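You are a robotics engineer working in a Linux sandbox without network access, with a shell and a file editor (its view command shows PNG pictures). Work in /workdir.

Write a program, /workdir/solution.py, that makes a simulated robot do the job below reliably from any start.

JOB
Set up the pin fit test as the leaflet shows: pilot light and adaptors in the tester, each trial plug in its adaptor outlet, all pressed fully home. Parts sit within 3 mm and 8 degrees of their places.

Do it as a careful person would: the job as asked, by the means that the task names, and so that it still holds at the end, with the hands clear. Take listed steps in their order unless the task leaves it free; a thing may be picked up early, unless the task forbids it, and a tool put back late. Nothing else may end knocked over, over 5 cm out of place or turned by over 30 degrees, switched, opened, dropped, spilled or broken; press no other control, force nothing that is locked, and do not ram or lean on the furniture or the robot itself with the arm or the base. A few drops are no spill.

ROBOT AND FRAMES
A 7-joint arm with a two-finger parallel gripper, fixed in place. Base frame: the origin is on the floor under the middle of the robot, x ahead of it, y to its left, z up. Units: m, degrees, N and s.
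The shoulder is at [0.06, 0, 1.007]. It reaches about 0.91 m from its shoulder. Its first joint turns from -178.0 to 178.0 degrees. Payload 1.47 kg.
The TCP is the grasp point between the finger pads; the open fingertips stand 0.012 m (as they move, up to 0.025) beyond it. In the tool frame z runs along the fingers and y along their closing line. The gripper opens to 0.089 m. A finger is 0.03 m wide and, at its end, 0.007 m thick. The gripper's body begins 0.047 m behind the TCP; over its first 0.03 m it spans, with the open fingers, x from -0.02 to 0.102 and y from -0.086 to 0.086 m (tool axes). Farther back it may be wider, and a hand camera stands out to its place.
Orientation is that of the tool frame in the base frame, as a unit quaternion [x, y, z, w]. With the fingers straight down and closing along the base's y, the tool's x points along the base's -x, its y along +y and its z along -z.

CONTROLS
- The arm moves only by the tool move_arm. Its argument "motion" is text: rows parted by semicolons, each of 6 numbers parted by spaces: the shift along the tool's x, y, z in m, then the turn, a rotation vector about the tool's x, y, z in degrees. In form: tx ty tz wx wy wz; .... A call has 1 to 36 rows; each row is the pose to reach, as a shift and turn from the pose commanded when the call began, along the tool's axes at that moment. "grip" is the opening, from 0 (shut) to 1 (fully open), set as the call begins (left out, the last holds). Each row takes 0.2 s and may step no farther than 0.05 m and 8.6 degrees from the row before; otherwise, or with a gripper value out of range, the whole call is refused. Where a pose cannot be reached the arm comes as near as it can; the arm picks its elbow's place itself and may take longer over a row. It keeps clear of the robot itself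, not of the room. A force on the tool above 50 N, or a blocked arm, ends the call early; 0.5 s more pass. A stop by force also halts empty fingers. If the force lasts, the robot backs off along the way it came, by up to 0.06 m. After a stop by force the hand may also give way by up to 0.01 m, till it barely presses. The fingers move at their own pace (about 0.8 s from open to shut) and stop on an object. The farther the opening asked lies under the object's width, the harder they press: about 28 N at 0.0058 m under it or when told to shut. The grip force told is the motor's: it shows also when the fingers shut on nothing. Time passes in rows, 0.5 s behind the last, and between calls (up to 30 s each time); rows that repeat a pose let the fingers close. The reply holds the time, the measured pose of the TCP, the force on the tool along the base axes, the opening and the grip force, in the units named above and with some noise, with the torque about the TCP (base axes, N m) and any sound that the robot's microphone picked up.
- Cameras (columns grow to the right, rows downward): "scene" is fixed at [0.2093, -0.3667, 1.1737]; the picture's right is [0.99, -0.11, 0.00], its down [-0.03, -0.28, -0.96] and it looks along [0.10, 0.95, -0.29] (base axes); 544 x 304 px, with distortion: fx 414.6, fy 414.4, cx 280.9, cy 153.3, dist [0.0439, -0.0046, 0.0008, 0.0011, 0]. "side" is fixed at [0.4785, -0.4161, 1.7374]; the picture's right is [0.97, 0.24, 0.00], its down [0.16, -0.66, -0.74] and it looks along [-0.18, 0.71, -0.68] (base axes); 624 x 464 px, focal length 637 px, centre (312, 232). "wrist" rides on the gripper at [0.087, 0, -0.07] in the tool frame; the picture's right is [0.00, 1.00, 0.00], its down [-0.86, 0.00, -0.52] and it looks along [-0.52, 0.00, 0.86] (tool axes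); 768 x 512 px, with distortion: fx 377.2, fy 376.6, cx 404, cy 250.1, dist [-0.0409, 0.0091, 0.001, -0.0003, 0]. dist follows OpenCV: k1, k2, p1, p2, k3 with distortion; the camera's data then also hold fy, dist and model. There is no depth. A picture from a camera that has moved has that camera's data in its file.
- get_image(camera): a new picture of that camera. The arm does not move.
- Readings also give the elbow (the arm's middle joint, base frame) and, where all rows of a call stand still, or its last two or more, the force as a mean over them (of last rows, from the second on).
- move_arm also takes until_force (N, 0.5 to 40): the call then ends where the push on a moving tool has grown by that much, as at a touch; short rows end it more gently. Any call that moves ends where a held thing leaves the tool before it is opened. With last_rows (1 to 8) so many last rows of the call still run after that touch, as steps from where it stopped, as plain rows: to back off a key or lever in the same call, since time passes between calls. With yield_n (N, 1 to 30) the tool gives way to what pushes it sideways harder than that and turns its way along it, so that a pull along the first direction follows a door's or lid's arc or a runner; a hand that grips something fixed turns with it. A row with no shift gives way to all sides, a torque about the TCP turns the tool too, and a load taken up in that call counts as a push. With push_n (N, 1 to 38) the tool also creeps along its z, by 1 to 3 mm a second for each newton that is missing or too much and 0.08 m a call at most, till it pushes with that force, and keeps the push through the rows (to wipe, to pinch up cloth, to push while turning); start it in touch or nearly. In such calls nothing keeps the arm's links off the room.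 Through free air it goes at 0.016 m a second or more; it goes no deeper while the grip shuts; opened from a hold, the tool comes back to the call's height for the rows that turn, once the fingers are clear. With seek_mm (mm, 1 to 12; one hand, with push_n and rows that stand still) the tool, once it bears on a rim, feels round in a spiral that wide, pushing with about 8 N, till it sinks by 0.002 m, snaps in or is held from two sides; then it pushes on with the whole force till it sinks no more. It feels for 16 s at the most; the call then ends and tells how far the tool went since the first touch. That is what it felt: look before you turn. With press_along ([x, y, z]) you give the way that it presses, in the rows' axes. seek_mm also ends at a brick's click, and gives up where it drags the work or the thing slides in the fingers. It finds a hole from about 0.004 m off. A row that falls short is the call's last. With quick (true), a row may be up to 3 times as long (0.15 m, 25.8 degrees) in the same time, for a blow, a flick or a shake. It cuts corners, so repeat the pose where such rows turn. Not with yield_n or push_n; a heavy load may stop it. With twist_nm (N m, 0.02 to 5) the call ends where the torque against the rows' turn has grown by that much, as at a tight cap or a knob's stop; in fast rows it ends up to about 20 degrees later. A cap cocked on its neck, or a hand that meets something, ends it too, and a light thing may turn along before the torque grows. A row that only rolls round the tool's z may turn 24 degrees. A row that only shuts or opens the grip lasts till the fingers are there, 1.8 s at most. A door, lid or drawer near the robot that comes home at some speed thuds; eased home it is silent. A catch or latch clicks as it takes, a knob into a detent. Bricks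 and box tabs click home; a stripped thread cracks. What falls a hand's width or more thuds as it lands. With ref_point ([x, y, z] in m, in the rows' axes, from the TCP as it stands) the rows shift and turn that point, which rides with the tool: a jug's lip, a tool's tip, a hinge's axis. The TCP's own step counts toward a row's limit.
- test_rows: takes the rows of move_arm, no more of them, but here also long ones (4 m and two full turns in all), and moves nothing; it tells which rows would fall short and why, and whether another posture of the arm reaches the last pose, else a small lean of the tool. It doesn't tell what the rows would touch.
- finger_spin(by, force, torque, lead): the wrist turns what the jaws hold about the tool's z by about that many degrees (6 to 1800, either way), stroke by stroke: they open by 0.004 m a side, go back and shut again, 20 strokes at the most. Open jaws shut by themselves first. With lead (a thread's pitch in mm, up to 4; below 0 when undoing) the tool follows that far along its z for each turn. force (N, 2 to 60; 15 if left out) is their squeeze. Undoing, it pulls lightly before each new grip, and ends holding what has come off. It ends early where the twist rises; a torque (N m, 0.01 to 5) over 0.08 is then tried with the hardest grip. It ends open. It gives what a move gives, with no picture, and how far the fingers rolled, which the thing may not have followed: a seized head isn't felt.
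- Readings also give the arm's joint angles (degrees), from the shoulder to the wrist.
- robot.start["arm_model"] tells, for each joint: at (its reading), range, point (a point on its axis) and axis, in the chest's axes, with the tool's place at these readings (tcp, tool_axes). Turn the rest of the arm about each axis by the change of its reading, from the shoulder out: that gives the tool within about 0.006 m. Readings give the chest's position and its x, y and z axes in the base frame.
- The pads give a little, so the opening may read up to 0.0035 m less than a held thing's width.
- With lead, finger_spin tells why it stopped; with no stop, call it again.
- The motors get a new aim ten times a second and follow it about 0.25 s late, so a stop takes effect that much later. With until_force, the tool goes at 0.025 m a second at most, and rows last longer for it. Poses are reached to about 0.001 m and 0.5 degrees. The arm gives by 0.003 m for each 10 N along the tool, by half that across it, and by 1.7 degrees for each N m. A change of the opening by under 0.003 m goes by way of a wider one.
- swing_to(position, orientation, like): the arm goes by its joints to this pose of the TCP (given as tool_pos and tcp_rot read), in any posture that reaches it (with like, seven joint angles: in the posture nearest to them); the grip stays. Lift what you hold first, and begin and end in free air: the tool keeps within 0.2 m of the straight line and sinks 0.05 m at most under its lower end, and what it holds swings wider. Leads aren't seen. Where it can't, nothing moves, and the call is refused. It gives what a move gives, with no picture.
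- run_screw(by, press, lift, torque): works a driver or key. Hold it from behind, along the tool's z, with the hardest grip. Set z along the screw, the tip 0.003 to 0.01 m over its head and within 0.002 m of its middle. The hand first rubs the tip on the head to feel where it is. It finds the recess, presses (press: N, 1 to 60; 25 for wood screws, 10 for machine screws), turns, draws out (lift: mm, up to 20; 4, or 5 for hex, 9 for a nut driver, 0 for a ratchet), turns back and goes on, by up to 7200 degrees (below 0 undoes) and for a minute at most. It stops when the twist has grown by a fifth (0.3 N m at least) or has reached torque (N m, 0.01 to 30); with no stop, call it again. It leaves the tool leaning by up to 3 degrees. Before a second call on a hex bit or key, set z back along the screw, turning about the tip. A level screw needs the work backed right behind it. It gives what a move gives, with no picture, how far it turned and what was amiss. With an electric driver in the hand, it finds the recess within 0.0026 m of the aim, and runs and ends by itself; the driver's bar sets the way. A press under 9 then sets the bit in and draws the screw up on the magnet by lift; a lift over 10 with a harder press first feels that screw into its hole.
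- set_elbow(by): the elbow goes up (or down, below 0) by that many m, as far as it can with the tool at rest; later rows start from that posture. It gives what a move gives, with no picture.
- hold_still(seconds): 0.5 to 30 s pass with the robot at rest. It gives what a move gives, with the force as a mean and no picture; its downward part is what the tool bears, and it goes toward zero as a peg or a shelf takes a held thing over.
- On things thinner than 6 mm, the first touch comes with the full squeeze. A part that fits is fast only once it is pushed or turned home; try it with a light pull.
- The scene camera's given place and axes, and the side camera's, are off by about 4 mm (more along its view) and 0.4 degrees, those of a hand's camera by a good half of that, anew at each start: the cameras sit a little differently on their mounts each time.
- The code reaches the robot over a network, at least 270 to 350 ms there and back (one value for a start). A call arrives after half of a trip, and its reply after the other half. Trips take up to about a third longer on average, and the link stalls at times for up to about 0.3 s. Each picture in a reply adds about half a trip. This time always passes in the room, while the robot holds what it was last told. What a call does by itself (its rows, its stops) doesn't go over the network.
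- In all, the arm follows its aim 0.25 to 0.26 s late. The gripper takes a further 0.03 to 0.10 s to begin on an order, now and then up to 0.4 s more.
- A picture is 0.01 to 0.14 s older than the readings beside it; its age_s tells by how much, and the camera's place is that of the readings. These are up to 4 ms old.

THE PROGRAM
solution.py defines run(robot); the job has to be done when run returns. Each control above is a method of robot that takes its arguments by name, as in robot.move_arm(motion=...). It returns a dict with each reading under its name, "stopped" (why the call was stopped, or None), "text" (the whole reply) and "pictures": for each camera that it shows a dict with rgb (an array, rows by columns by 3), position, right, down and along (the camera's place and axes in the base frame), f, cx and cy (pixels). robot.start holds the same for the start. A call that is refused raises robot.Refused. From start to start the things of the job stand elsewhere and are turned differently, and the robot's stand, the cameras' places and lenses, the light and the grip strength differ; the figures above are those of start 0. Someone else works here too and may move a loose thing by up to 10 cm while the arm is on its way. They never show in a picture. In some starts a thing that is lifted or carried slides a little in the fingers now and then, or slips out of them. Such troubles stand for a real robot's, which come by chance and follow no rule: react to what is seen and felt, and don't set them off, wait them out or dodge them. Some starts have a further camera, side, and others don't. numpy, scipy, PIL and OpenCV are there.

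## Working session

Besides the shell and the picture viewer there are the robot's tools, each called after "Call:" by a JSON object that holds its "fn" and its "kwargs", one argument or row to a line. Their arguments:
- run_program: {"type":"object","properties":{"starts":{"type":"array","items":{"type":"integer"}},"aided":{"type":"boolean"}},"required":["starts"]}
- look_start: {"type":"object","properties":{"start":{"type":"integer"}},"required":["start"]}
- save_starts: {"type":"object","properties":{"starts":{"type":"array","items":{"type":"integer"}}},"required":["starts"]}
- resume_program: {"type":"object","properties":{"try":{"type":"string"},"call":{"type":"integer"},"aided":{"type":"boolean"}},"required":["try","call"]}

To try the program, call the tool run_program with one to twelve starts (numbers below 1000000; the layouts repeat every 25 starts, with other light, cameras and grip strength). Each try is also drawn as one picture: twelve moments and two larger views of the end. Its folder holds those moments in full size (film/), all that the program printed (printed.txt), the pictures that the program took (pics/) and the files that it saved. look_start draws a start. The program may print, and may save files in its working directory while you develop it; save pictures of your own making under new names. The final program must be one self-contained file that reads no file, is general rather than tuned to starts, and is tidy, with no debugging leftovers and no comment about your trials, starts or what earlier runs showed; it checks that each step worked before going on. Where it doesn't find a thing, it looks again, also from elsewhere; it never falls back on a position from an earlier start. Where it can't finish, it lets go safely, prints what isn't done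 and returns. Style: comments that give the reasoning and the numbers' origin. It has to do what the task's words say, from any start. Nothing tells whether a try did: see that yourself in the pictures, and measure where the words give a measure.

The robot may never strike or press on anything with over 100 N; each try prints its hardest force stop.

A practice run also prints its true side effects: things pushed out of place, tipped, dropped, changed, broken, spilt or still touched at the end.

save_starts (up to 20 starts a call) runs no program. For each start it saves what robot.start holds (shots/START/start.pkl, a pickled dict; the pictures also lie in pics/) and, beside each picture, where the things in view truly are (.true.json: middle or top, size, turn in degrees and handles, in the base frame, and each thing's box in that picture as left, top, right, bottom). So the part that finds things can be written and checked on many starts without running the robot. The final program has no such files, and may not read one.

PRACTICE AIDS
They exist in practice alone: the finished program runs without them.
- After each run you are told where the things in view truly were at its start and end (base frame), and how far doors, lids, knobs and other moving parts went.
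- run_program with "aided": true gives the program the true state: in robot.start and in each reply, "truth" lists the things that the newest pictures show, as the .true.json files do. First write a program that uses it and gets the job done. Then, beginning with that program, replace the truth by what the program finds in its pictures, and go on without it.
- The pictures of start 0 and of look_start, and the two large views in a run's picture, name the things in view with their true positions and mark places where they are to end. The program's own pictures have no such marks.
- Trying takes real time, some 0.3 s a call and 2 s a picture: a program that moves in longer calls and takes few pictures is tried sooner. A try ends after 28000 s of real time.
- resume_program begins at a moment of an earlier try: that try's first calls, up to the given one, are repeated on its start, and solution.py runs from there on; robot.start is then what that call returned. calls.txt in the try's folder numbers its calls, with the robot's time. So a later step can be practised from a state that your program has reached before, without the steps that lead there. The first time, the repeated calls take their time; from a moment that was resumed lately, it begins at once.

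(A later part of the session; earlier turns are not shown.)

```bash
cd /workdir; cat src/10_geometry.py src/20_kinematics.py src/25_kit.py src/30_view.py src/40_arm.py
```

```text
import contextlib
import dataclasses
import functools
import itertools

import cv2
import numpy as np
from scipy import ndimage
from scipy.spatial import ConvexHull
from scipy.spatial.transform import Rotation

MM = 0.001
UP = np.array([0.0, 0.0, 1.0])


# ---------------------------------------------------------------- geometry
# A pose is a 4 x 4 matrix. Most helpers also take stacks of them.

def unit(v):
    v = np.asarray(v, float)
    return v / np.maximum(np.linalg.norm(v, axis=-1, keepdims=True), 1e-12)


def pose(rot=np.eye(3), at=(0.0, 0.0, 0.0)):
    rot, at = np.asarray(rot, float), np.asarray(at, float)
    out = np.zeros(np.broadcast_shapes(rot.shape[:-2], at.shape[:-1]) + (4, 4))
    out[..., :3, :3], out[..., :3, 3], out[..., 3, 3] = rot, at, 1.0
    return out


def inverse(frame):
    rot = np.swapaxes(frame[..., :3, :3], -1, -2)
    return pose(rot, -(rot @ frame[..., :3, 3:])[..., 0])


def carry(frame, points):
    """Points (n x 3) given in a frame, as seen from outside it."""
    return np.asarray(points, float) @ np.swapaxes(frame[..., :3, :3], -1, -2) + (
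        frame[..., None, :3, 3] if np.ndim(points) > 1 else frame[..., :3, 3])


def shifted(frame, by):
    return pose(frame[..., :3, :3], frame[..., :3, 3] + by)


def spin(vector):
    """Rotation matrices of rotation vectors in radians."""
    vector = np.asarray(vector, float)
    flat = Rotation.from_rotvec(vector.reshape(-1, 3)).as_matrix()
    return flat.reshape(vector.shape[:-1] + (3, 3))


def spin_vector(rot):
    flat = Rotation.from_matrix(rot.reshape(-1, 3, 3)).as_rotvec()
    return flat.reshape(rot.shape[:-2] + (3,))


def about(axis, degrees):
    return spin(np.radians(degrees)[..., None] * np.eye(3)["xyz".index(axis)])


def angle_between(a, b):
    return np.degrees(np.arccos(np.clip(np.sum(unit(a) * unit(b), -1), -1, 1)))


def turn_between(a, b):
    trace = np.sum(a[..., :3, :3] * b[..., :3, :3], (-1, -2))
    return np.degrees(np.arccos(np.clip((trace - 1) / 2, -1, 1)))


def distance(a, b):
    return np.linalg.norm(a[..., :3, 3] - b[..., :3, 3], axis=-1)


def nudged(frame, step):
    """A frame shifted by step[:3] and turned by step[3:] along its own axes."""
    return frame @ pose(spin(step[..., 3:]), step[..., :3])


class Boxes:
    """A set of oriented boxes: all solids are made of these for collision tests."""

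    def __init__(self, frames=np.zeros((0, 4, 4)), halves=np.zeros((0, 3))):
        self.frames, self.halves = frames, halves

    @staticmethod
    def spanning(*ranges):
        """Boxes from (x0, x1, y0, y1, z0, z1) in mm."""
        ends = np.array(ranges, float).reshape(-1, 3, 2) * MM
        return Boxes(pose(at=ends.mean(2)), np.abs(ends[..., 1] - ends[..., 0]) / 2)

    def __add__(self, other):
        return Boxes(np.concatenate([self.frames, other.frames]),
                     np.concatenate([self.halves, other.halves]))

    def at(self, frame):
        return Boxes(frame @ self.frames, self.halves)

    def corners(self):
        signs = np.array(list(itertools.product((-1, 1), repeat=3)))
        return carry(self.frames, signs * self.halves[:, None]).reshape(-1, 3)

    def gap_to_points(self, points):
        """Distance of each point to the nearest box, below zero inside one."""
        points = np.asarray(points, float)
        gap = np.full(points.shape[:-1], np.inf)
        for frame, half in zip(self.frames, self.halves):
            out = np.abs((points - frame[:3, 3]) @ frame[:3, :3]) - half
            gap = np.minimum(gap, np.linalg.norm(np.maximum(out, 0), axis=-1) + np.minimum(out.max(-1), 0))
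        return gap

    def hide(self, eye, points):
        """Whether a box stands between the eye and each point."""
        hidden = np.zeros(points.shape[:-1], bool)
        for frame, half in zip(self.frames, self.halves):
            start, ray = (eye - frame[:3, 3]) @ frame[:3, :3], (points - eye) @ frame[:3, :3]
            ray = np.where(np.abs(ray) < 1e-9, 1e-9, ray)
            a, b = (-half - start) / ray, (half - start) / ray
            enter, leave = np.minimum(a, b).max(-1), np.maximum(a, b).min(-1)
            hidden |= (enter < leave) & (enter < 1) & (leave > 0)
        return hidden

    def clearance(self, frames, others, enough=0.03):
        """For these boxes put at each of the frames: the least gap to the others, up to `enough`.

        The gap of two boxes is the widest one along their 15 separating axes."""
        frames = frames.reshape(-1, 4, 4)
        if len(frames) > 1000:  # in batches, to save memory
            return np.concatenate([self.clearance(frames[i:i + 1000], others, enough) for i in range(0, len(frames), 1000)])
        least = np.full(len(frames), enough)
        mine = frames[:, None] @ self.frames
        for frame, half in zip(others.frames, others.halves):
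            rot = frame[:3, :3].T @ mine[..., :3, :3]
            at = (mine[..., :3, 3] - frame[:3, 3]) @ frame[:3, :3]
            gap = (np.abs(at) - half - (np.abs(rot) * self.halves[:, None]).sum(-1)).max(-1)
            i, k = np.nonzero(gap < least[:, None])
            if len(i):
                own = np.swapaxes(rot[i, k], 1, 2)
                crossed = np.cross(np.eye(3)[None, :, None], own[:, None]).reshape(-1, 9, 3)
                axes = unit(np.concatenate([own, crossed], 1))
                apart = (np.abs(axes @ at[i, k][..., None])[..., 0] - np.abs(axes) @ half
                         - (np.abs(axes @ rot[i, k]) * self.halves[k][:, None]).sum(-1))
                apart[np.abs(axes).sum(-1) < 0.5] = -np.inf
                np.minimum.at(least, i, np.maximum(gap[i, k], apart.max(1)))
        return least


# ---------------------------------------------------------------- the arm's joints

class Kinematics:
    """Forward and inverse kinematics from robot.start["arm_model"], for many poses at once."""

    SWIVELS = (0, 25, -25, 50, -50)  # joint 3: the elbow stays up, and leans only where that helps
    LIMIT_MARGIN = 7                 # degrees kept from each joint's end
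    LEAST_BEND = 36                  # joint 4: the arm is straight at 23; at 36 some 4 mm of reach are left

    def __init__(self, start):
        model = start["arm_model"]
        chest = pose(np.array(start["chest axes"]).T, start["chest position"])
        self.zero, self.range = np.array(model["at"]), np.array(model["range"])
        self.points = carry(chest, model["point"])
        self.axes = unit(np.array(model["axis"]) @ chest[:3, :3].T)
        self.tool = chest @ pose(Rotation.from_matrix(np.array(model["tool_axes"]).T).as_matrix(), model["tcp"])
        self.shoulder = self.points[0]

    def chain(self, joints):
        """Tool poses, and a point on and the direction of each joint's axis."""
        frame, points, axes = pose(at=np.zeros((len(joints), 3))), [], []
        for point, axis, angle in zip(self.points, self.axes, np.radians(joints - self.zero).T):
            points.append(frame[:, :3, :3] @ point + frame[:, :3, 3])
            axes.append(frame[:, :3, :3] @ axis)
            rot = spin(angle[:, None] * axis)
            frame = frame @ pose(rot, point - rot @ point)
        return frame @ self.tool, np.stack(points, 1), np.stack(axes, 1)

    def follow(self, targets, joints, rounds=12):
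        """Joints near the given ones, joint 3 kept, that reach the targets, and whether they do."""
        joints, free = np.array(joints, float), [0, 1, 3, 4, 5, 6]
        busy = np.arange(len(joints))
        for _ in range(rounds):
            tool, points, axes = self.chain(joints[busy])
            # A radian is weighed as 0.3 m, about the lever of the wrist.
            error = np.c_[targets[busy, :3, 3] - tool[:, :3, 3],
                          0.3 * spin_vector(targets[busy, :3, :3] @ np.swapaxes(tool[:, :3, :3], 1, 2))]
            lever = np.concatenate([np.cross(axes, tool[:, None, :3, 3] - points), 0.3 * axes], 2)[:, free]
            step = np.linalg.solve(lever @ np.swapaxes(lever, 1, 2) + 1e-4 * np.eye(6), lever @ error[..., None])[..., 0]
            step *= np.minimum(1, 0.6 / np.maximum(np.abs(step).max(1, keepdims=True), 1e-9))
            joints[np.ix_(busy, free)] += np.degrees(step)
            busy = busy[np.linalg.norm(error, axis=1) > 0.7 * MM]
            if not len(busy):
                break
        reached = np.ones(len(joints), bool)
        reached[busy] = False
        return joints, reached

    def strain(self, joints):
        """How awkward postures are: 0 is at ease, infinite is not allowed."""
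        margin = np.minimum(joints - self.range[:, 0], self.range[:, 1] - joints).min(1)
        bend = joints[:, 3]
        cost = (np.abs(joints[:, 2]) / 100 + np.maximum(0, 20 - margin) / 20 + np.maximum(0, 50 - bend) / 20
                + np.maximum(0, bend - 145) / 20          # folded up, the hand comes near the arm's foot
                + np.maximum(0, 25 - np.abs(joints[:, 5])) / 20  # joints 5 and 7 line up at 0
                + np.maximum(0, np.abs(joints[:, 4]) - 70) / 60)
        allowed = (margin > self.LIMIT_MARGIN) & (bend > self.LEAST_BEND) & (bend < 162) & (np.abs(joints[:, 4]) < 125)
        return np.where(allowed, cost, np.inf)

    def solve(self, targets):
        """The easiest posture for each target and its strain."""
        targets = targets.reshape(-1, 4, 4)
        best, least = np.zeros((len(targets), 7)), np.full(len(targets), np.inf)
        wrist = targets[:, :3, 3] - 0.25 * targets[:, :3, 2] - self.shoulder
        heading = np.degrees(np.arctan2(wrist[:, 1], wrist[:, 0]))
        for swivel in self.SWIVELS:
            todo = np.nonzero((least > abs(swivel) / 100 + 0.3) & (np.linalg.norm(wrist, axis=1) < 0.75))[0]
            if not len(todo):
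                break
            seed = np.tile([0.0, 20, swivel, 90, 0, 70, 0], (len(todo), 1))
            seed[:, 0] = heading[todo] - 0.6 * swivel
            roll = np.swapaxes(self.chain(seed)[0][:, :3, :3], 1, 2) @ targets[todo, :3, :3]
            seed[:, 6] = np.degrees(np.arctan2(roll[:, 1, 0] - roll[:, 0, 1], roll[:, 0, 0] + roll[:, 1, 1]))
            joints, reached = self.follow(targets[todo], seed, 20)
            joints = (joints + 180) % 360 - 180
            cost = np.where(reached, self.strain(joints), np.inf)
            better = cost < least[todo]
            best[todo[better]], least[todo[better]] = joints[better], cost[better]
        return best, least


# ---------------------------------------------------------------- the hand and the kit, in mm

FULL_GAP = 88.9 * MM
CAMERA_SEAT = np.array([87, 0, -70]) * MM


def fingertip(gap):
    """How far the fingertips stand beyond the TCP: they swing on 55 mm links, from 12 mm (open) to 25 mm."""
    lean = 35.5 * MM - (FULL_GAP - gap) / 2
    return np.sqrt((55 * MM) ** 2 - lean ** 2) - 30 * MM


def mirrored(*ranges):
    return [(x0, x1, side * y0, side * y1, z0, z1) for x0, x1, y0, y1, z0, z1 in ranges for side in (-1, 1)]


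def fingers(gap, closing_to=None):
    """The fingers in the tool's frame; with `closing_to`, all that they sweep on the way to that gap."""
    inner, outer = (closing_to or gap) / 2 / MM, gap / 2 / MM
    tip, back = fingertip(closing_to or gap) / MM, fingertip(gap) / MM
    return Boxes.spanning(*mirrored((-15, 15, inner, outer + 8.5, back - 42, tip),         # pad
                                    (-11, 11, inner + 7, outer + 15, back - 45, tip - 12),  # its back plate
                                    (-20, 20, inner + 1, outer + 20, -60, tip - 39)))       # its joint


def palm(gap):
    """The rest of the hand: outer links, body, wrist, and the camera on its stalk."""
    half, tip = gap / 2 / MM, fingertip(gap) / MM
    return Boxes.spanning(*mirrored((-10, 10, half + 10, half + 31, -60, tip - 47),
                                    (-10, 10, half + 10, min(half + 50, 87), -95, tip - 57)),
                          (-24, 24, -53, 53, -77, -47), (-39, 39, -53, 53, -150, -77), (-46, 46, -46, 46, -300, -150),
                          (68, 108, -17, 17, -105, -61), (30, 90, -7, 7, -133, -90))


def hand(gap):
    return fingers(gap) + palm(gap)


# The kit's frame: origin in the middle of the tester's top, x to the right as one reads the
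# leaflet, y towards the leaflet, z up. Tester, rests and leaflet stand on or against the work board.
TABLE_Z, BOARD_Z, REST_Z = -48.3, -36.3, -18.3
RESTS = [(-214, -166, -41, 35), (166, 214, -41, 35), (-247, -137, -119, -91), (128, 238, -119, -91), (-20, 20, -137, -103)]
REST_HOLES = [(-190, -20), (190, -20), (-225, -105), (-160, -105), (150, -105), (215, -105), (0, -120)]
PLATES = [(-87, -45, -37, 35), (-21, 21, -37, 1), (45, 87, -37, 35)]  # white, on the tester's top
OUTLET_Y, OUTLET_STEP, PIN_HALF_SPAN = -18, 66, 6.35
TESTER = Boxes.spanning((-100, 100, -50, 46, -40, 0))
RAISED = TESTER + Boxes.spanning(*[(*rest, -40, REST_Z) for rest in RESTS])
BOARD, TABLE = Boxes.spanning((-260, 260, -155, 55, -60, BOARD_Z)), Boxes.spanning((-600, 295, -192, 400, -90, TABLE_Z))
GROUND = RAISED + BOARD + Boxes.spanning((-1500, 1500, -260, 900, -200, TABLE_Z))
PACKS = Boxes.spanning((-412, -348, -128, 55, -60, TABLE_Z + 20))  # three small packs lie in a row left of the board
HOLES = Boxes.spanning(*[(x - 9, x + 9, y - 5, y + 5, BOARD_Z, REST_Z + 1) for x, y in REST_HOLES],
                       *[(x - 15, x + 15, OUTLET_Y - 11, OUTLET_Y + 11, -18, 1) for x in (-OUTLET_STEP, 0, OUTLET_STEP)])
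LEAFLET_PLANE, LEAFLET_ENDS = pose(about("x", 60), np.array([0, 52, TABLE_Z]) * MM), (-168, 255)
LEAFLET = Boxes.spanning((*LEAFLET_ENDS, -4, 308, -6, 1)).at(LEAFLET_PLANE)
# The hand stays in front of the leaflet's back and near the board: what stands farther off isn't known.
FENCE = Boxes.spanning((500, 900, -260, 900, -200, 500), (-1500, 900, 290, 900, -200, 500))
# A loose part may be moved at any time, so the hand travels over the height of the tallest, an adaptor on end.
CEILING = BOARD_Z + 68
ANY_PARTS = Boxes.spanning((-1500, 1500, -260, 900, -200, CEILING))


# ---------------------------------------------------------------- pictures

def camera_frame(picture):
    axes = np.c_[picture["right"], picture["down"], picture["along"]]
    return pose(Rotation.from_matrix(axes).as_matrix(), picture["position"])


def sample(image, pixels):
    """The image's values at pixel places of any shape; zero outside it."""
    flat = np.ascontiguousarray(pixels, np.float32).reshape(-1, 2)
    count, width = len(flat), 1024  # remap takes no side over 32767
    flat = np.concatenate([flat, np.zeros((width - count % width, 2), np.float32)]).reshape(-1, width, 2)
    values = cv2.remap(image, flat, None, cv2.INTER_LINEAR)
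    return values.reshape((-1,) + image.shape[2:])[:count].reshape(pixels.shape[:-1] + image.shape[2:])


class View:
    """One picture and its camera. `slip` is the frame in which the camera truly sits, in its given frame."""

    def __init__(self, picture, tool=None, gap=None):
        self.raw = np.asarray(picture["rgb"], np.uint8)
        self.given, self.tool, self.gap = camera_frame(picture), tool, gap
        self.focal = np.array([picture["f"], picture.get("fy", picture["f"])])
        self.centre = np.array([picture["cx"], picture["cy"]])
        self.lens = np.asarray(picture.get("dist", np.zeros(5)), float)
        self.clear = np.ones(self.raw.shape[:2], np.float32)  # 0 where the fingers are in the way
        self.cells = None                                     # see votes
        self.mount(np.eye(4))

    @property
    def rgb(self):
        return self.raw.astype(np.float32)

    def mount(self, slip):
        self.frame = self.given @ slip
        self.eye = self.frame[:3, 3]

    def project(self, points):
        local = (points - self.eye) @ self.frame[:3, :3]
        depth = np.maximum(local[..., 2], 1e-3)
        # Far outside the picture the lens formula folds back, so the rays are cut off there.
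        x, y = np.clip(local[..., 0] / depth, -1.6, 1.6), np.clip(local[..., 1] / depth, -1.6, 1.6)
        k1, k2, p1, p2, k3 = self.lens
        r2 = x * x + y * y
        gain = 1 + r2 * (k1 + r2 * (k2 + r2 * k3))
        bent = np.stack([x * gain + 2 * p1 * x * y + p2 * (r2 + 2 * x * x),
                         y * gain + p1 * (r2 + 2 * y * y) + 2 * p2 * x * y], -1)
        return bent * self.focal + self.centre

    def sees(self, pixels):
        return sample(self.clear, pixels) > 0.99


# ---------------------------------------------------------------- moving

class Trouble(Exception):
    """A step did not work out; the caller looks again and plans anew."""


class NoWay(Trouble):
    """A move can't be made; nothing has moved."""


class Arm:
    """Sends the moves and keeps the newest readings."""

    GIVE = 0.45 * MM  # per newton; the arm gives 0.4 to 0.8 mm, so steps of this size never overshoot

    def __init__(self, robot):
        self.robot, self.kin = robot, Kinematics(robot.start)
        self.heard, self.tare, self.bias = "", np.zeros(3), np.zeros(6)
        self.read(robot.start)

    def misreading(self, rot):
        """What tool_pos lacks of the fingers' true place: a shift fixed in the base and one fixed in the tool."""
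        return self.bias[:3] + rot @ self.bias[3:]

    @property
    def tool(self):
        return shifted(self.reading, self.misreading(self.reading[:3, :3]))

    def read(self, reply):
        self.reply = reply
        self.reading = pose(Rotation.from_quat(reply["tcp_rot"]).as_matrix(), reply["tool_pos"])
        self.joints, self.gap = np.array(reply["joint angles"]), reply["finger_gap"]
        self.force = np.array(reply.get("mean force", reply["force"])) - self.tare
        self.heard += str(reply.get("heard", ""))

    def call(self, control, **arguments):
        try:
            self.read(control(**arguments))
        except self.robot.Refused as refusal:
            raise NoWay(f"move refused: {refusal}") from refusal
        return not self.reply["stopped"]

    def rows(self, steps, **options):
        """One call of move_arm, with steps as (shift, turn in radians); tells whether it ran to its end."""
        text = "; ".join(" ".join(f"{x:.5f}" for x in np.r_[step[:3], np.degrees(step[3:])]) for step in steps)
        return self.call(self.robot.move_arm, motion=text, **options) and "out of reach" not in self.reply["text"]

    def wait(self, count=2, **options):
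        return self.rows([np.zeros(6)] * count, **options)

    def open_to(self, gap):
        self.wait(1, grip=float(np.clip(gap / FULL_GAP, 0, 1)))

    def zero_force(self):
        self.wait(3)
        self.tare, self.force = self.tare + self.force, np.zeros(3)

    def shift(self, by, stride=0.005, **options):
        """Shift the commanded pose by a vector in the base's axes."""
        count = int(np.clip(np.ceil(np.linalg.norm(by) / stride), 1, 36))
        return self.rows([np.r_[by @ self.reading[:3, :3] * (i + 1) / count, 0, 0, 0] for i in range(count)], **options)

    def creep(self, target, stride, limit=3.0):
        """Go straight to a pose in short steps, unless a force of `limit` is met first; tells whether it got there.

        The steps are made by the joints, which land within 0.4 mm where rows end up to 2 mm off.
        The arm is so soft that a step into something adds only 2 N a millimetre."""
        start = self.tool[:3, 3]
        for place in np.linspace(start, target[:3, 3], int(np.linalg.norm(target[:3, 3] - start) // stride) + 2)[1:]:
            step = pose(target[:3, :3], place)
            try:
                self.swing(step, self.kin.follow(step[None], self.joints[None])[0][0])
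            except NoWay:
                self.shift(place - self.tool[:3, 3])
            if np.linalg.norm(self.force) > limit and self.wait(3) and np.linalg.norm(self.force) > limit:
                return False
        return True

    def bear(self, push, floor=-np.inf, rounds=14):
        """Press down with a force, giving way sideways, or stop at a height. With no push, this takes all load off the tool."""
        for _ in range(rounds):
            excess, left = self.force - push * UP, self.tool[2, 3] - floor
            if np.linalg.norm(excess) < 1 + 0.04 * push or left < 0.3 * MM:
                break
            step = np.clip(self.GIVE * excess, [-0.003, -0.003, -min(0.005, left + 0.3 * MM)], [0.003, 0.003, 0.012])
            step = np.r_[step @ self.tool[:3, :3], 0, 0, 0]
            if not self.rows([step / 2, step, step, step]):
                break

    def push_down(self, push, count, **options):
        """Leave the pressing to the robot's own force control, for so many rows."""
        self.wait(count, push_n=push, press_along=(-UP @ self.tool[:3, :3]).round(4).tolist(), **options)

    def room(self, joints, boxes, obstacles):
        """For postures: how near the hand, or the forearm (65 mm round its axis), comes to the obstacles."""
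        tool, points, _ = self.kin.chain(joints)
        forearm = points[:, 3, None] + np.linspace(0, 1, 6)[:, None] * (points[:, 5] - points[:, 3])[:, None]
        return np.minimum(boxes.clearance(tool, obstacles), obstacles.gap_to_points(forearm).min(1) - 0.065)

    def level_ways(self, goal, load):
        """Ways on which a point that rides with the tool keeps to a straight line, as low as may be.

        A carried part so stays over the table, where it does no harm if it slips."""
        seeds = np.linspace(self.joints, goal, int(np.abs(goal - self.joints).max() // 25) + 2)
        tools = self.kin.chain(seeds)[0]
        points = carry(tools, load)
        for lift in (0, 0.02, 0.045, 0.08, 0.12):
            line = np.linspace(points[0], points[-1], len(seeds)) + lift * UP
            joints, reached = self.kin.follow(shifted(tools, line - points), seeds)
            # With joint 6 near zero a small shift can whirl the wrist round; such ways are left out.
            if reached.all() and np.isfinite(self.kin.strain(joints)).all() and np.abs(joints - seeds)[:, 4].max() < 25:
                yield [*(joints if lift else joints[1:-1]), goal]

    def joint_ways(self, goal):
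        """Ways on which the joints go straight, or by way of postures raised at the shoulder."""
        yield [goal]
        for lift, bend in ((7, 0), (14, 0), (22, 0), (22, 15), (32, 15), (45, 25)):
            raised = np.array([0, -lift, 0, bend, 0, lift - bend, 0])
            yield [(self.joints + goal) / 2 + raised, goal]
            yield [self.joints + raised, goal + raised, goal]

    def roundabout_ways(self, goal, boxes, obstacles):
        """Ways for awkward postures: straight up at both ends, and between them by one of many scattered postures."""
        ends = np.array([self.joints, goal])
        for lift in (0.06, 0.14):
            high, reached = self.kin.follow(shifted(self.kin.chain(ends)[0], lift * UP), ends)
            high = np.where((reached & np.isfinite(self.kin.strain(high)))[:, None], high, ends)
            halts = high.mean(0) + np.random.default_rng(0).normal(0, 22, (400, 7))
            halts = halts[np.isfinite(self.kin.strain(halts)) & (self.room(halts, boxes, obstacles) > 0.025)]
            for halt in halts[np.argsort(np.linalg.norm(halts - high.mean(0), axis=1))[:40]]:
                yield [high[0], halt, high[1], goal]

    def routes(self, goal, boxes, obstacles, load):
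        """Lists of postures that lead to the goal through free air, the most direct first."""
        ends = self.room(np.array([self.joints, goal]), boxes, obstacles)
        for stops in itertools.chain(() if load is None else self.level_ways(goal, load), self.joint_ways(goal),
                                     self.roundabout_ways(goal, boxes, obstacles)):
            fine = np.concatenate([np.linspace(a, b, int(np.abs(b - a).max() // 1.5) + 4) for a, b in zip([self.joints] + stops, stops)])
            # Near either end the way may be as tight as that end is; elsewhere 15 mm are kept.
            tool = self.kin.chain(fine)[0]
            need = np.minimum(0.015, np.minimum(ends[0] + 0.2 * distance(tool, tool[0]),
                                                ends[1] + 0.2 * distance(tool, tool[-1])) - 4 * MM)
            inside = (fine > self.kin.range[:, 0]).all() and (fine < self.kin.range[:, 1]).all()
            if inside and (self.room(fine, boxes, obstacles) > need).all():
                yield stops

    def travel(self, target, goal, boxes, obstacles, load=None):
        """Go through free air to a pose, in the given posture. Where a swing is refused, the next route is tried."""
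        for refused in range(3):
            stops = next(itertools.islice(self.routes(goal, boxes, obstacles, load), refused, None), None)
            if stops is None:
                break
            try:
                for stop in stops:
                    # Short legs keep each swing well inside the bounds under which it is refused.
                    tool = self.kin.chain(np.linspace(self.joints, stop, 9))[0][:, :3, 3]
                    bow = np.linalg.norm(tool - np.linspace(tool[0], tool[-1], 9), axis=1).max()
                    for joints in np.linspace(self.joints, stop, int(np.sqrt(bow / 0.045)) + 2)[1:]:
                        self.swing(target if np.allclose(joints, goal) else self.kin.chain(joints[None])[0][0], joints)
                return
            except NoWay:
                print("   refused")  # DEBUG
                continue
        raise NoWay("no free way for the arm")

    def swing(self, target, joints):
        position = target[:3, 3] - self.misreading(target[:3, :3])
        if not self.call(self.robot.swing_to, position=position.tolist(), like=joints.tolist(),
                         orientation=Rotation.from_matrix(target[:3, :3]).as_quat().tolist()):
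            raise Trouble(f"swing stopped: {self.reply['stopped']}")
```

```bash
cd /workdir; cat src/50_tester.py src/55_shapes.py
```

```text
# ---------------------------------------------------------------- finding the tester

def plane_picture(view, frame, xs, ys):
    """The view as it falls on the xy plane of a frame, and where that is seen."""
    grid = np.stack([*np.meshgrid(xs, ys), np.zeros((len(ys), len(xs)))], -1)
    pixels = view.project(grid @ frame[:3, :3].T + frame[:3, 3])
    return sample(view.rgb, pixels), view.sees(pixels)


def spot_tester(view):
    """Match the tester's top (white plates on blue) at a table's height, at every turn: (score, rough frame)."""
    cell, height = 5 * MM, 0.8
    xs, ys = np.arange(-0.9, 1.0, cell), np.arange(-1.0, 1.0, cell)
    rgb, seen = plane_picture(view, pose(at=(0, 0, height)), xs, ys)
    red, green, blue = np.moveaxis(rgb, -1, 0)
    level = rgb.sum(-1) + 30
    is_blue = np.clip(((blue - red) / level - 0.06) / 0.08, 0, 1) * np.clip((blue - green) / level / 0.04, 0, 1) * seen
    is_white = np.clip(1.5 - np.ptp(rgb, axis=-1) / level / 0.08, 0, 1) * np.clip(level / 150 - 1, 0, 1) * seen
    image = (is_blue - is_white).astype(np.float32)
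    # Only the few places where much blue and white lie together are tried.
    lure = cv2.blur(is_blue, (25, 25)) * np.sqrt(np.abs(cv2.blur(is_white, (13, 13))))
    padded, span = np.pad(image, 40), np.arange(-23, 24) * cell / MM
    best = (0.0, None)
    for _ in range(4):
        row, column = np.unravel_index(lure.argmax(), lure.shape)
        lure[max(row - 14, 0):row + 15, max(column - 14, 0):column + 15] = 0
        # The tester faces the robot, give or take a quarter turn.
        facing = np.degrees(np.arctan2(ys[row], xs[column])) - 90
        for yaw in facing + np.arange(-85, 86, 5):
            turned = np.stack(np.meshgrid(span, span), -1) @ about("z", yaw)[:2, :2]
            x, y = turned[..., 0], turned[..., 1]
            plates = np.any([(x > x0) & (x < x1) & (y > y0) & (y < y1) for x0, x1, y0, y1 in PLATES], 0)
            body = (np.abs(x) < 100) & (np.abs(y) < 48) & ~plates
            pattern = (body / body.sum() - plates / plates.sum()).astype(np.float32) / 2
            score = cv2.matchTemplate(padded[row:row + 81, column:column + 81], pattern, cv2.TM_CCORR)
            down, right = np.unravel_index(score.argmax(), score.shape)
            if score[down, right] > best[0]:
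                place = (xs[column] + (right - 17) * cell, ys[row] + (down - 17) * cell, height)
                best = (float(score[down, right]), pose(about("z", yaw), place))
    return best


def outline(rectangles, z, spacing, corner):
    """Points along rectangles (mm), clear of their round corners, and the outward direction at each."""
    points, outward = [], []
    for x0, x1, y0, y1 in rectangles:
        for x in np.linspace(x0 + corner, x1 - corner, max(1, round((x1 - x0) / spacing))):
            points += [(x, y0, z), (x, y1, z)]
            outward += [(0, -1, 0), (0, 1, 0)]
        for y in np.linspace(y0 + corner, y1 - corner, max(1, round((y1 - y0) / spacing))):
            points += [(x0, y, z), (x1, y, z)]
            outward += [(-1, 0, 0), (1, 0, 0)]
    return np.array(points) * MM, np.array(outward, float)


def across(view, points, tangents, outward):
    """Pixels of points on an edge, and the edge's outward normal in the picture."""
    pixels = view.project(points)
    along = unit(view.project(points + 1e-4 * tangents) - pixels)
    normal = np.stack([-along[..., 1], along[..., 0]], -1)
    side = np.sum((view.project(points + 1e-4 * outward) - pixels) * normal, -1, keepdims=True)
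    return pixels, np.where(side < 0, -normal, normal)


def peak(strength, places):
    """Place and height of each row's highest value, between the samples by a parabola."""
    k = strength[..., 1:-1].argmax(-1)[..., None] + 1
    a, b, c = (np.take_along_axis(strength, k + i, -1)[..., 0] for i in (-1, 0, 1))
    shift = np.clip(0.5 * (a - c) / np.minimum(a - 2 * b + c, -1e-9), -1, 1)
    return places[k[..., 0]] + shift * (places[1] - places[0]), b


PLATE_EDGES = outline(PLATES, 0, 4, 5)


def plate_edges(view, kit, reach, hiders):
    """Where the plates' edges are found in a view: (which were, their pixels, their normals)."""
    points, outward = carry(kit, PLATE_EDGES[0]), PLATE_EDGES[1] @ kit[:3, :3].T
    pixels, normal = across(view, points, np.cross(outward, UP), outward)
    places = np.arange(-reach - 1, reach + 1.1, 0.5)
    profile = sample(view.rgb, pixels[:, None] + places[:, None] * normal[:, None])[..., 0]
    offset, fall = peak(-2 * ndimage.gaussian_filter1d(profile, 1.5, order=1), places)
    found = pixels + offset[:, None] * normal
    inside, outside = sample(view.rgb, found - 2.5 * normal), sample(view.rgb, found + 2.5 * normal)
    good = ((fall > 10) & (outside[:, 2] > 1.1 * outside[:, 0]) & (inside[:, 0] > 0.7 * inside[:, 2])
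            & view.sees(found - 4 * normal) & view.sees(found + 4 * normal) & ~hiders.hide(view.eye, points))
    return good, found, normal


def fit_tester(views, kit, slip, reaches=(14, 8, 4, 2, 2), free_camera=True, hiders=Boxes()):
    """Fit the kit's frame, and with it the camera's seat on the hand, to the plates' edges.

    Returns both and the count of edge points that fit within a pixel."""
    # Priors, in pixels a metre or radian: the kit stands level and stays where no edge moves it;
    # the camera is off by some 3 mm and 0.3 degrees.
    stiff = np.r_[200, 200, 200, 1e4, 1e4, 20, [100 if free_camera else 1e6] * 3, [60 if free_camera else 1e6] * 3]
    start, state, fitting = slip, np.zeros(12), 0

    def misses(state, marks):
        frame, out = nudged(kit, state[:6]), []
        for view, (good, found, normal) in zip(views, marks):
            view.mount(nudged(start, state[6:]))
            out.append(np.sum((view.project(carry(frame, PLATE_EDGES[0])) - found) * normal, 1)[good])
        return np.concatenate(out)

    for reach in reaches:
        for view in views:
            view.mount(nudged(start, state[6:]))
        marks = [plate_edges(view, nudged(kit, state[:6]), reach, hiders) for view in views]
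        for _ in range(3):
            miss = misses(state, marks)
            slope = np.stack([(misses(state + 1e-5 * step, marks) - miss) / 1e-5 for step in np.eye(12)], 1)
            weight = 1 / (1 + (miss / (0.2 * reach)) ** 2)
            state = state - np.linalg.solve(slope.T @ (weight[:, None] * slope) + np.diag(stiff ** 2),
                                            slope.T @ (weight * miss) + stiff ** 2 * state)
        fitting = int(np.sum(np.abs(misses(state, marks)) < 1))
    return nudged(kit, state[:6]), nudged(start, state[6:]), fitting


def leaflet_shift(views, kit):
    """How far the leaflet stands to the right of its usual place: its white ends show against cloth and wall."""
    frame, xs = kit @ LEAFLET_PLANE, np.arange(-300, 400, 2) * MM
    pictures = [plane_picture(view, frame, xs, np.arange(60, 170, 5) * MM) for view in views if carry(inverse(frame), view.eye)[2] > 0.05]
    white = sum((rgb.min(-1) * seen).sum(0) for rgb, seen in pictures) / (sum(seen.sum(0) for _, seen in pictures) + 1)
    rise = np.clip(ndimage.gaussian_filter1d(white + 0 * xs, 1.5, order=1), -15, 15)
    shifts = np.arange(-100, 101) * MM
    score = np.interp(LEAFLET_ENDS[0] * MM + shifts, xs, rise) - np.interp(LEAFLET_ENDS[1] * MM + shifts, xs, rise)
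    return shifts[np.argmax(score - 20 * np.abs(shifts))]


# ---------------------------------------------------------------- the parts' shapes, in mm
# A part's frame: origin between the blades on the face that seats, x from blade to blade, z up.

BLADE = 15.6  # length; a blade is 6.3 wide and 1.5 thick, as on any flat two-pin plug
RIM, CREASE, PIN, MARK = range(4)  # kinds of edge: the body's outline, a fold, a blade's outline, a slot or hole


def ball(count):
    """Evenly spread directions, on a Fibonacci spiral."""
    z, turn = 1 - (2 * np.arange(count) + 1) / count, np.arange(count) * np.pi * (3 - np.sqrt(5))
    return np.c_[np.sqrt(1 - z * z) * np.cos(turn), np.sqrt(1 - z * z) * np.sin(turn), z]


def slab(half_y, *levels):
    """Corners of a piece that is symmetric in x and y, from (half width, height) pairs."""
    return [(sx * x, sy * half_y, z) for x, z in levels for sx in (-1, 1) for sy in (-1, 1)]


def lathe(*levels, sides=24):
    return [(r * np.cos(a), r * np.sin(a), z) for r, z in levels for a in np.arange(sides) * 2 * np.pi / sides]


def blades():
    side = [(3.15, 0), (3.15, 1.6 - BLADE), (1.9, -BLADE)]
    return [([(at + dx, s * y, z) for y, z in side for s in (-1, 1) for dx in (-0.75, 0.75)], 0, PIN)
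            for at in (-PIN_HALF_SPAN, PIN_HALF_SPAN)]


def frame_on_top(x, y, half_x, half_y, z):
    return [(x - half_x, y - half_y, z), (x + half_x, y - half_y, z), (x + half_x, y + half_y, z), (x - half_x, y + half_y, z)], UP


class Shape:
    """A part as convex pieces with rounded edges, and the edges that it shows from any side.

    pieces: (corners of the core, radius that rounds it, kind); marks: (closed outline, its face's normal);
    body: boxes round all but the blades; twins: turns about the body's middle that leave it looking much the same."""

    SPACING = 1.5 * MM
    SIDES = ball(600)  # 8 degrees apart

    def __init__(self, pieces, marks, body, twins):
        self.body = body
        self.solid = body + Boxes.spanning((-7.1, 7.1, -3.2, 3.2, -BLADE, 0))
        hulls = [ConvexHull(np.array(corners) * MM) for corners, _, _ in pieces]
        self.planes = [np.unique(hull.equations.round(6), axis=0) - [0, 0, 0, radius * MM]
                       for hull, (_, radius, _) in zip(hulls, pieces)]
        rows = []
        for index, (hull, (_, radius, kind)) in enumerate(zip(hulls, pieces)):
            for i, k in np.argwhere(hull.neighbors > np.arange(hull.nsimplex)[:, None]):
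                normals = hull.equations[[i, hull.neighbors[i, k]], :3]
                if angle_between(*normals) > 2:
                    rows += self.along(*hull.points[np.delete(hull.simplices[i], k)], *normals, radius * MM, kind, index)
        for corners, normal in marks:
            corners = np.array(corners) * MM
            for a, b in zip(corners, np.roll(corners, 1, 0)):
                rows += self.along(a, b, normal, normal, 0, MARK, -1)
        self.edges = [np.array(column) for column in zip(*rows)]
        # Edges where two pieces join are no edges of the part.
        points, radius, owner = self.edges[0], self.edges[5], self.edges[7]
        joint = np.any([(self.depth(planes, points) + radius < 0.05 * MM) & (owner != i) & (owner >= 0)
                        for i, planes in enumerate(self.planes)], 0)
        self.edges = [column[~joint] for column in self.edges]
        corners = body.corners()
        self.middle, self.top = (corners.min(0) + corners.max(0)) / 2, corners[:, 2].max()
        self.twins = pose(at=self.middle) @ pose(twins) @ pose(at=-self.middle)
        # Points well inside the body: from any side they fall on its colour.
        cloud = np.random.default_rng(0).uniform(corners.min(0), corners.max(0), (600, 3))
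        self.core = cloud[np.min([self.depth(planes, cloud) for planes in self.planes], 0) < -2 * MM][:24]
        self.skin = self.edges[0] + self.edges[5][:, None] * unit(self.edges[2] + self.edges[3])

    def sketches(self):
        """The contour from each of SIDES, at a usual viewing distance."""
        batches = [self.contour(self.middle + 0.22 * sides, 40) for sides in np.split(self.SIDES, 20)]
        return [np.concatenate(column) for column in zip(*batches)]

    def along(self, a, b, first, second, radius, kind, owner):
        length = np.linalg.norm(b - a)
        count = int(np.ceil(length / self.SPACING))
        return [(a + (b - a) * (i + 0.5) / count, unit(b - a), first, second, length / count, radius, kind, owner)
                for i in range(count)]

    @staticmethod
    def depth(planes, points):
        return (points @ planes[:, :3].T + planes[:, 3]).max(-1)

    def contour(self, eyes, count, kinds=(RIM, CREASE, PIN, MARK)):
        """For each eye (in the part's frame), points spread over the edges it sees.

        Returns the points, their outward directions across the line of sight, their kinds, and the length each stands for."""
        points, tangent, first, second, length, radius, kind, owner = self.edges
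        facing = [eyes @ normal.T - np.sum(points * normal, 1) for normal in (first, second)]
        outline = (facing[0] > 0) != (facing[1] > 0)
        # A fold or mark counts when its faces are turned 12 degrees (0.2) or more to the eye.
        fold = (np.minimum(*facing) > 0.2 * np.linalg.norm(eyes - self.middle, axis=1)[:, None]) & (
            (kind == MARK) | (kind == RIM) & (np.sum(first * second, 1) < 0.5))
        e, n = np.nonzero(outline | fold)
        sort = np.where(fold[e, n] & (kind[n] == RIM), CREASE, kind[n])
        ray = unit(eyes[e] - points[n])
        out = np.cross(tangent[n], ray)
        weight = length[n] * np.linalg.norm(out, axis=1) * np.isin(sort, kinds)
        bisector = unit(first[n] + second[n])
        out = unit(out) * np.where(np.sum(out * bisector, 1) < 0, -1, 1)[:, None]
        at = points[n] + radius[n, None] * np.where((sort == CREASE)[:, None], bisector, out)
        # Lines of sight are tested 0.3 mm outside the outline, as they would else graze the next piece.
        start = at + 0.3 * MM * (out + ray)
        for index, planes in enumerate(self.planes):
            i = np.nonzero((weight > 0) & (owner[n] != index) & (sort != MARK))[0]
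            height, rate = planes[:, :3] @ start[i].T + planes[:, 3:], planes[:, :3] @ ray[i].T
            meet = -height / np.where(rate == 0, 1e-9, rate)
            weight[i[np.where(rate < 0, meet, 0).max(0) < np.where(rate < 0, 1, meet).min(0)]] = 0
        total = np.bincount(e, weight, len(eyes))
        wanted = (np.cumsum(total) - total)[:, None] + total[:, None] * (np.arange(count) + 0.5) / count
        pick = np.minimum(np.searchsorted(np.cumsum(weight), wanted), len(e) - 1)
        return at[pick], out[pick], sort[pick], total / count


HALF_TURNS = np.array([np.eye(3), about("z", 180), about("x", 180), about("y", 180)])

# Sizes were measured in rectified pictures of the parts; a core is the size less its rounding.
PLUG = Shape([(slab(6.65, (12.45, 1.2), (12.5, 24.8), (8, 31)), 1.2, RIM),
              (slab(6.65, (8, 31), (7.3, 34)), 1.2, RIM), (slab(6.65, (7.3, 34), (7.5, 37.5)), 1.2, RIM),
              (slab(6.65, (7.5, 37.5), (10.6, 41.5)), 1.2, RIM), *blades()],
             [frame_on_top(0, 0, 4.8, 3.2, 42.7)]
             + [([(x, s * 7.85, 19.7 + y) for x, y, _ in lathe((3, 0), sides=10)], np.array([0.0, s, 0])) for s in (-1, 1)],
             Boxes.spanning((-13.8, 13.8, -7.9, 7.9, 0, 27), (-11.7, 11.7, -7.9, 7.9, 27, 42.7)), HALF_TURNS[:1])
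ADAPTOR_TOP, ADAPTOR_PITCH = 26.6, 34
ADAPTOR = Shape([([(x, y + 17, z) for x, y, z in slab(30.1, (15.15, 2.8), (15.15, ADAPTOR_TOP - 2.8))], 2.8, RIM), *blades()],
                [frame_on_top(x, y, 1.5, 4.1, ADAPTOR_TOP) for x in (-PIN_HALF_SPAN, PIN_HALF_SPAN) for y in (0, ADAPTOR_PITCH)],
                Boxes.spanning((-18, 18, -16, 50, 0, ADAPTOR_TOP)), HALF_TURNS)
PILOT = Shape([(lathe((13, 0.9), (13, 20.9)), 0.9, RIM),
               (lathe((10.1, 21.8), (10.1, 23.8), (9.3, 27.6), (7.2, 31), (3.8, 33.1), (0.5, 33.7), sides=16), 0, RIM), *blades()],
              [], Boxes.spanning((-14, 14, -6, 6, 0, 21.8), (-6, 6, -14, 14, 0, 21.8), (-11, 11, -11, 11, 0, 21.8), (-8, 8, -8, 8, 21.8, 33.7)),
              about("z", np.arange(0, 180, 4)))
```

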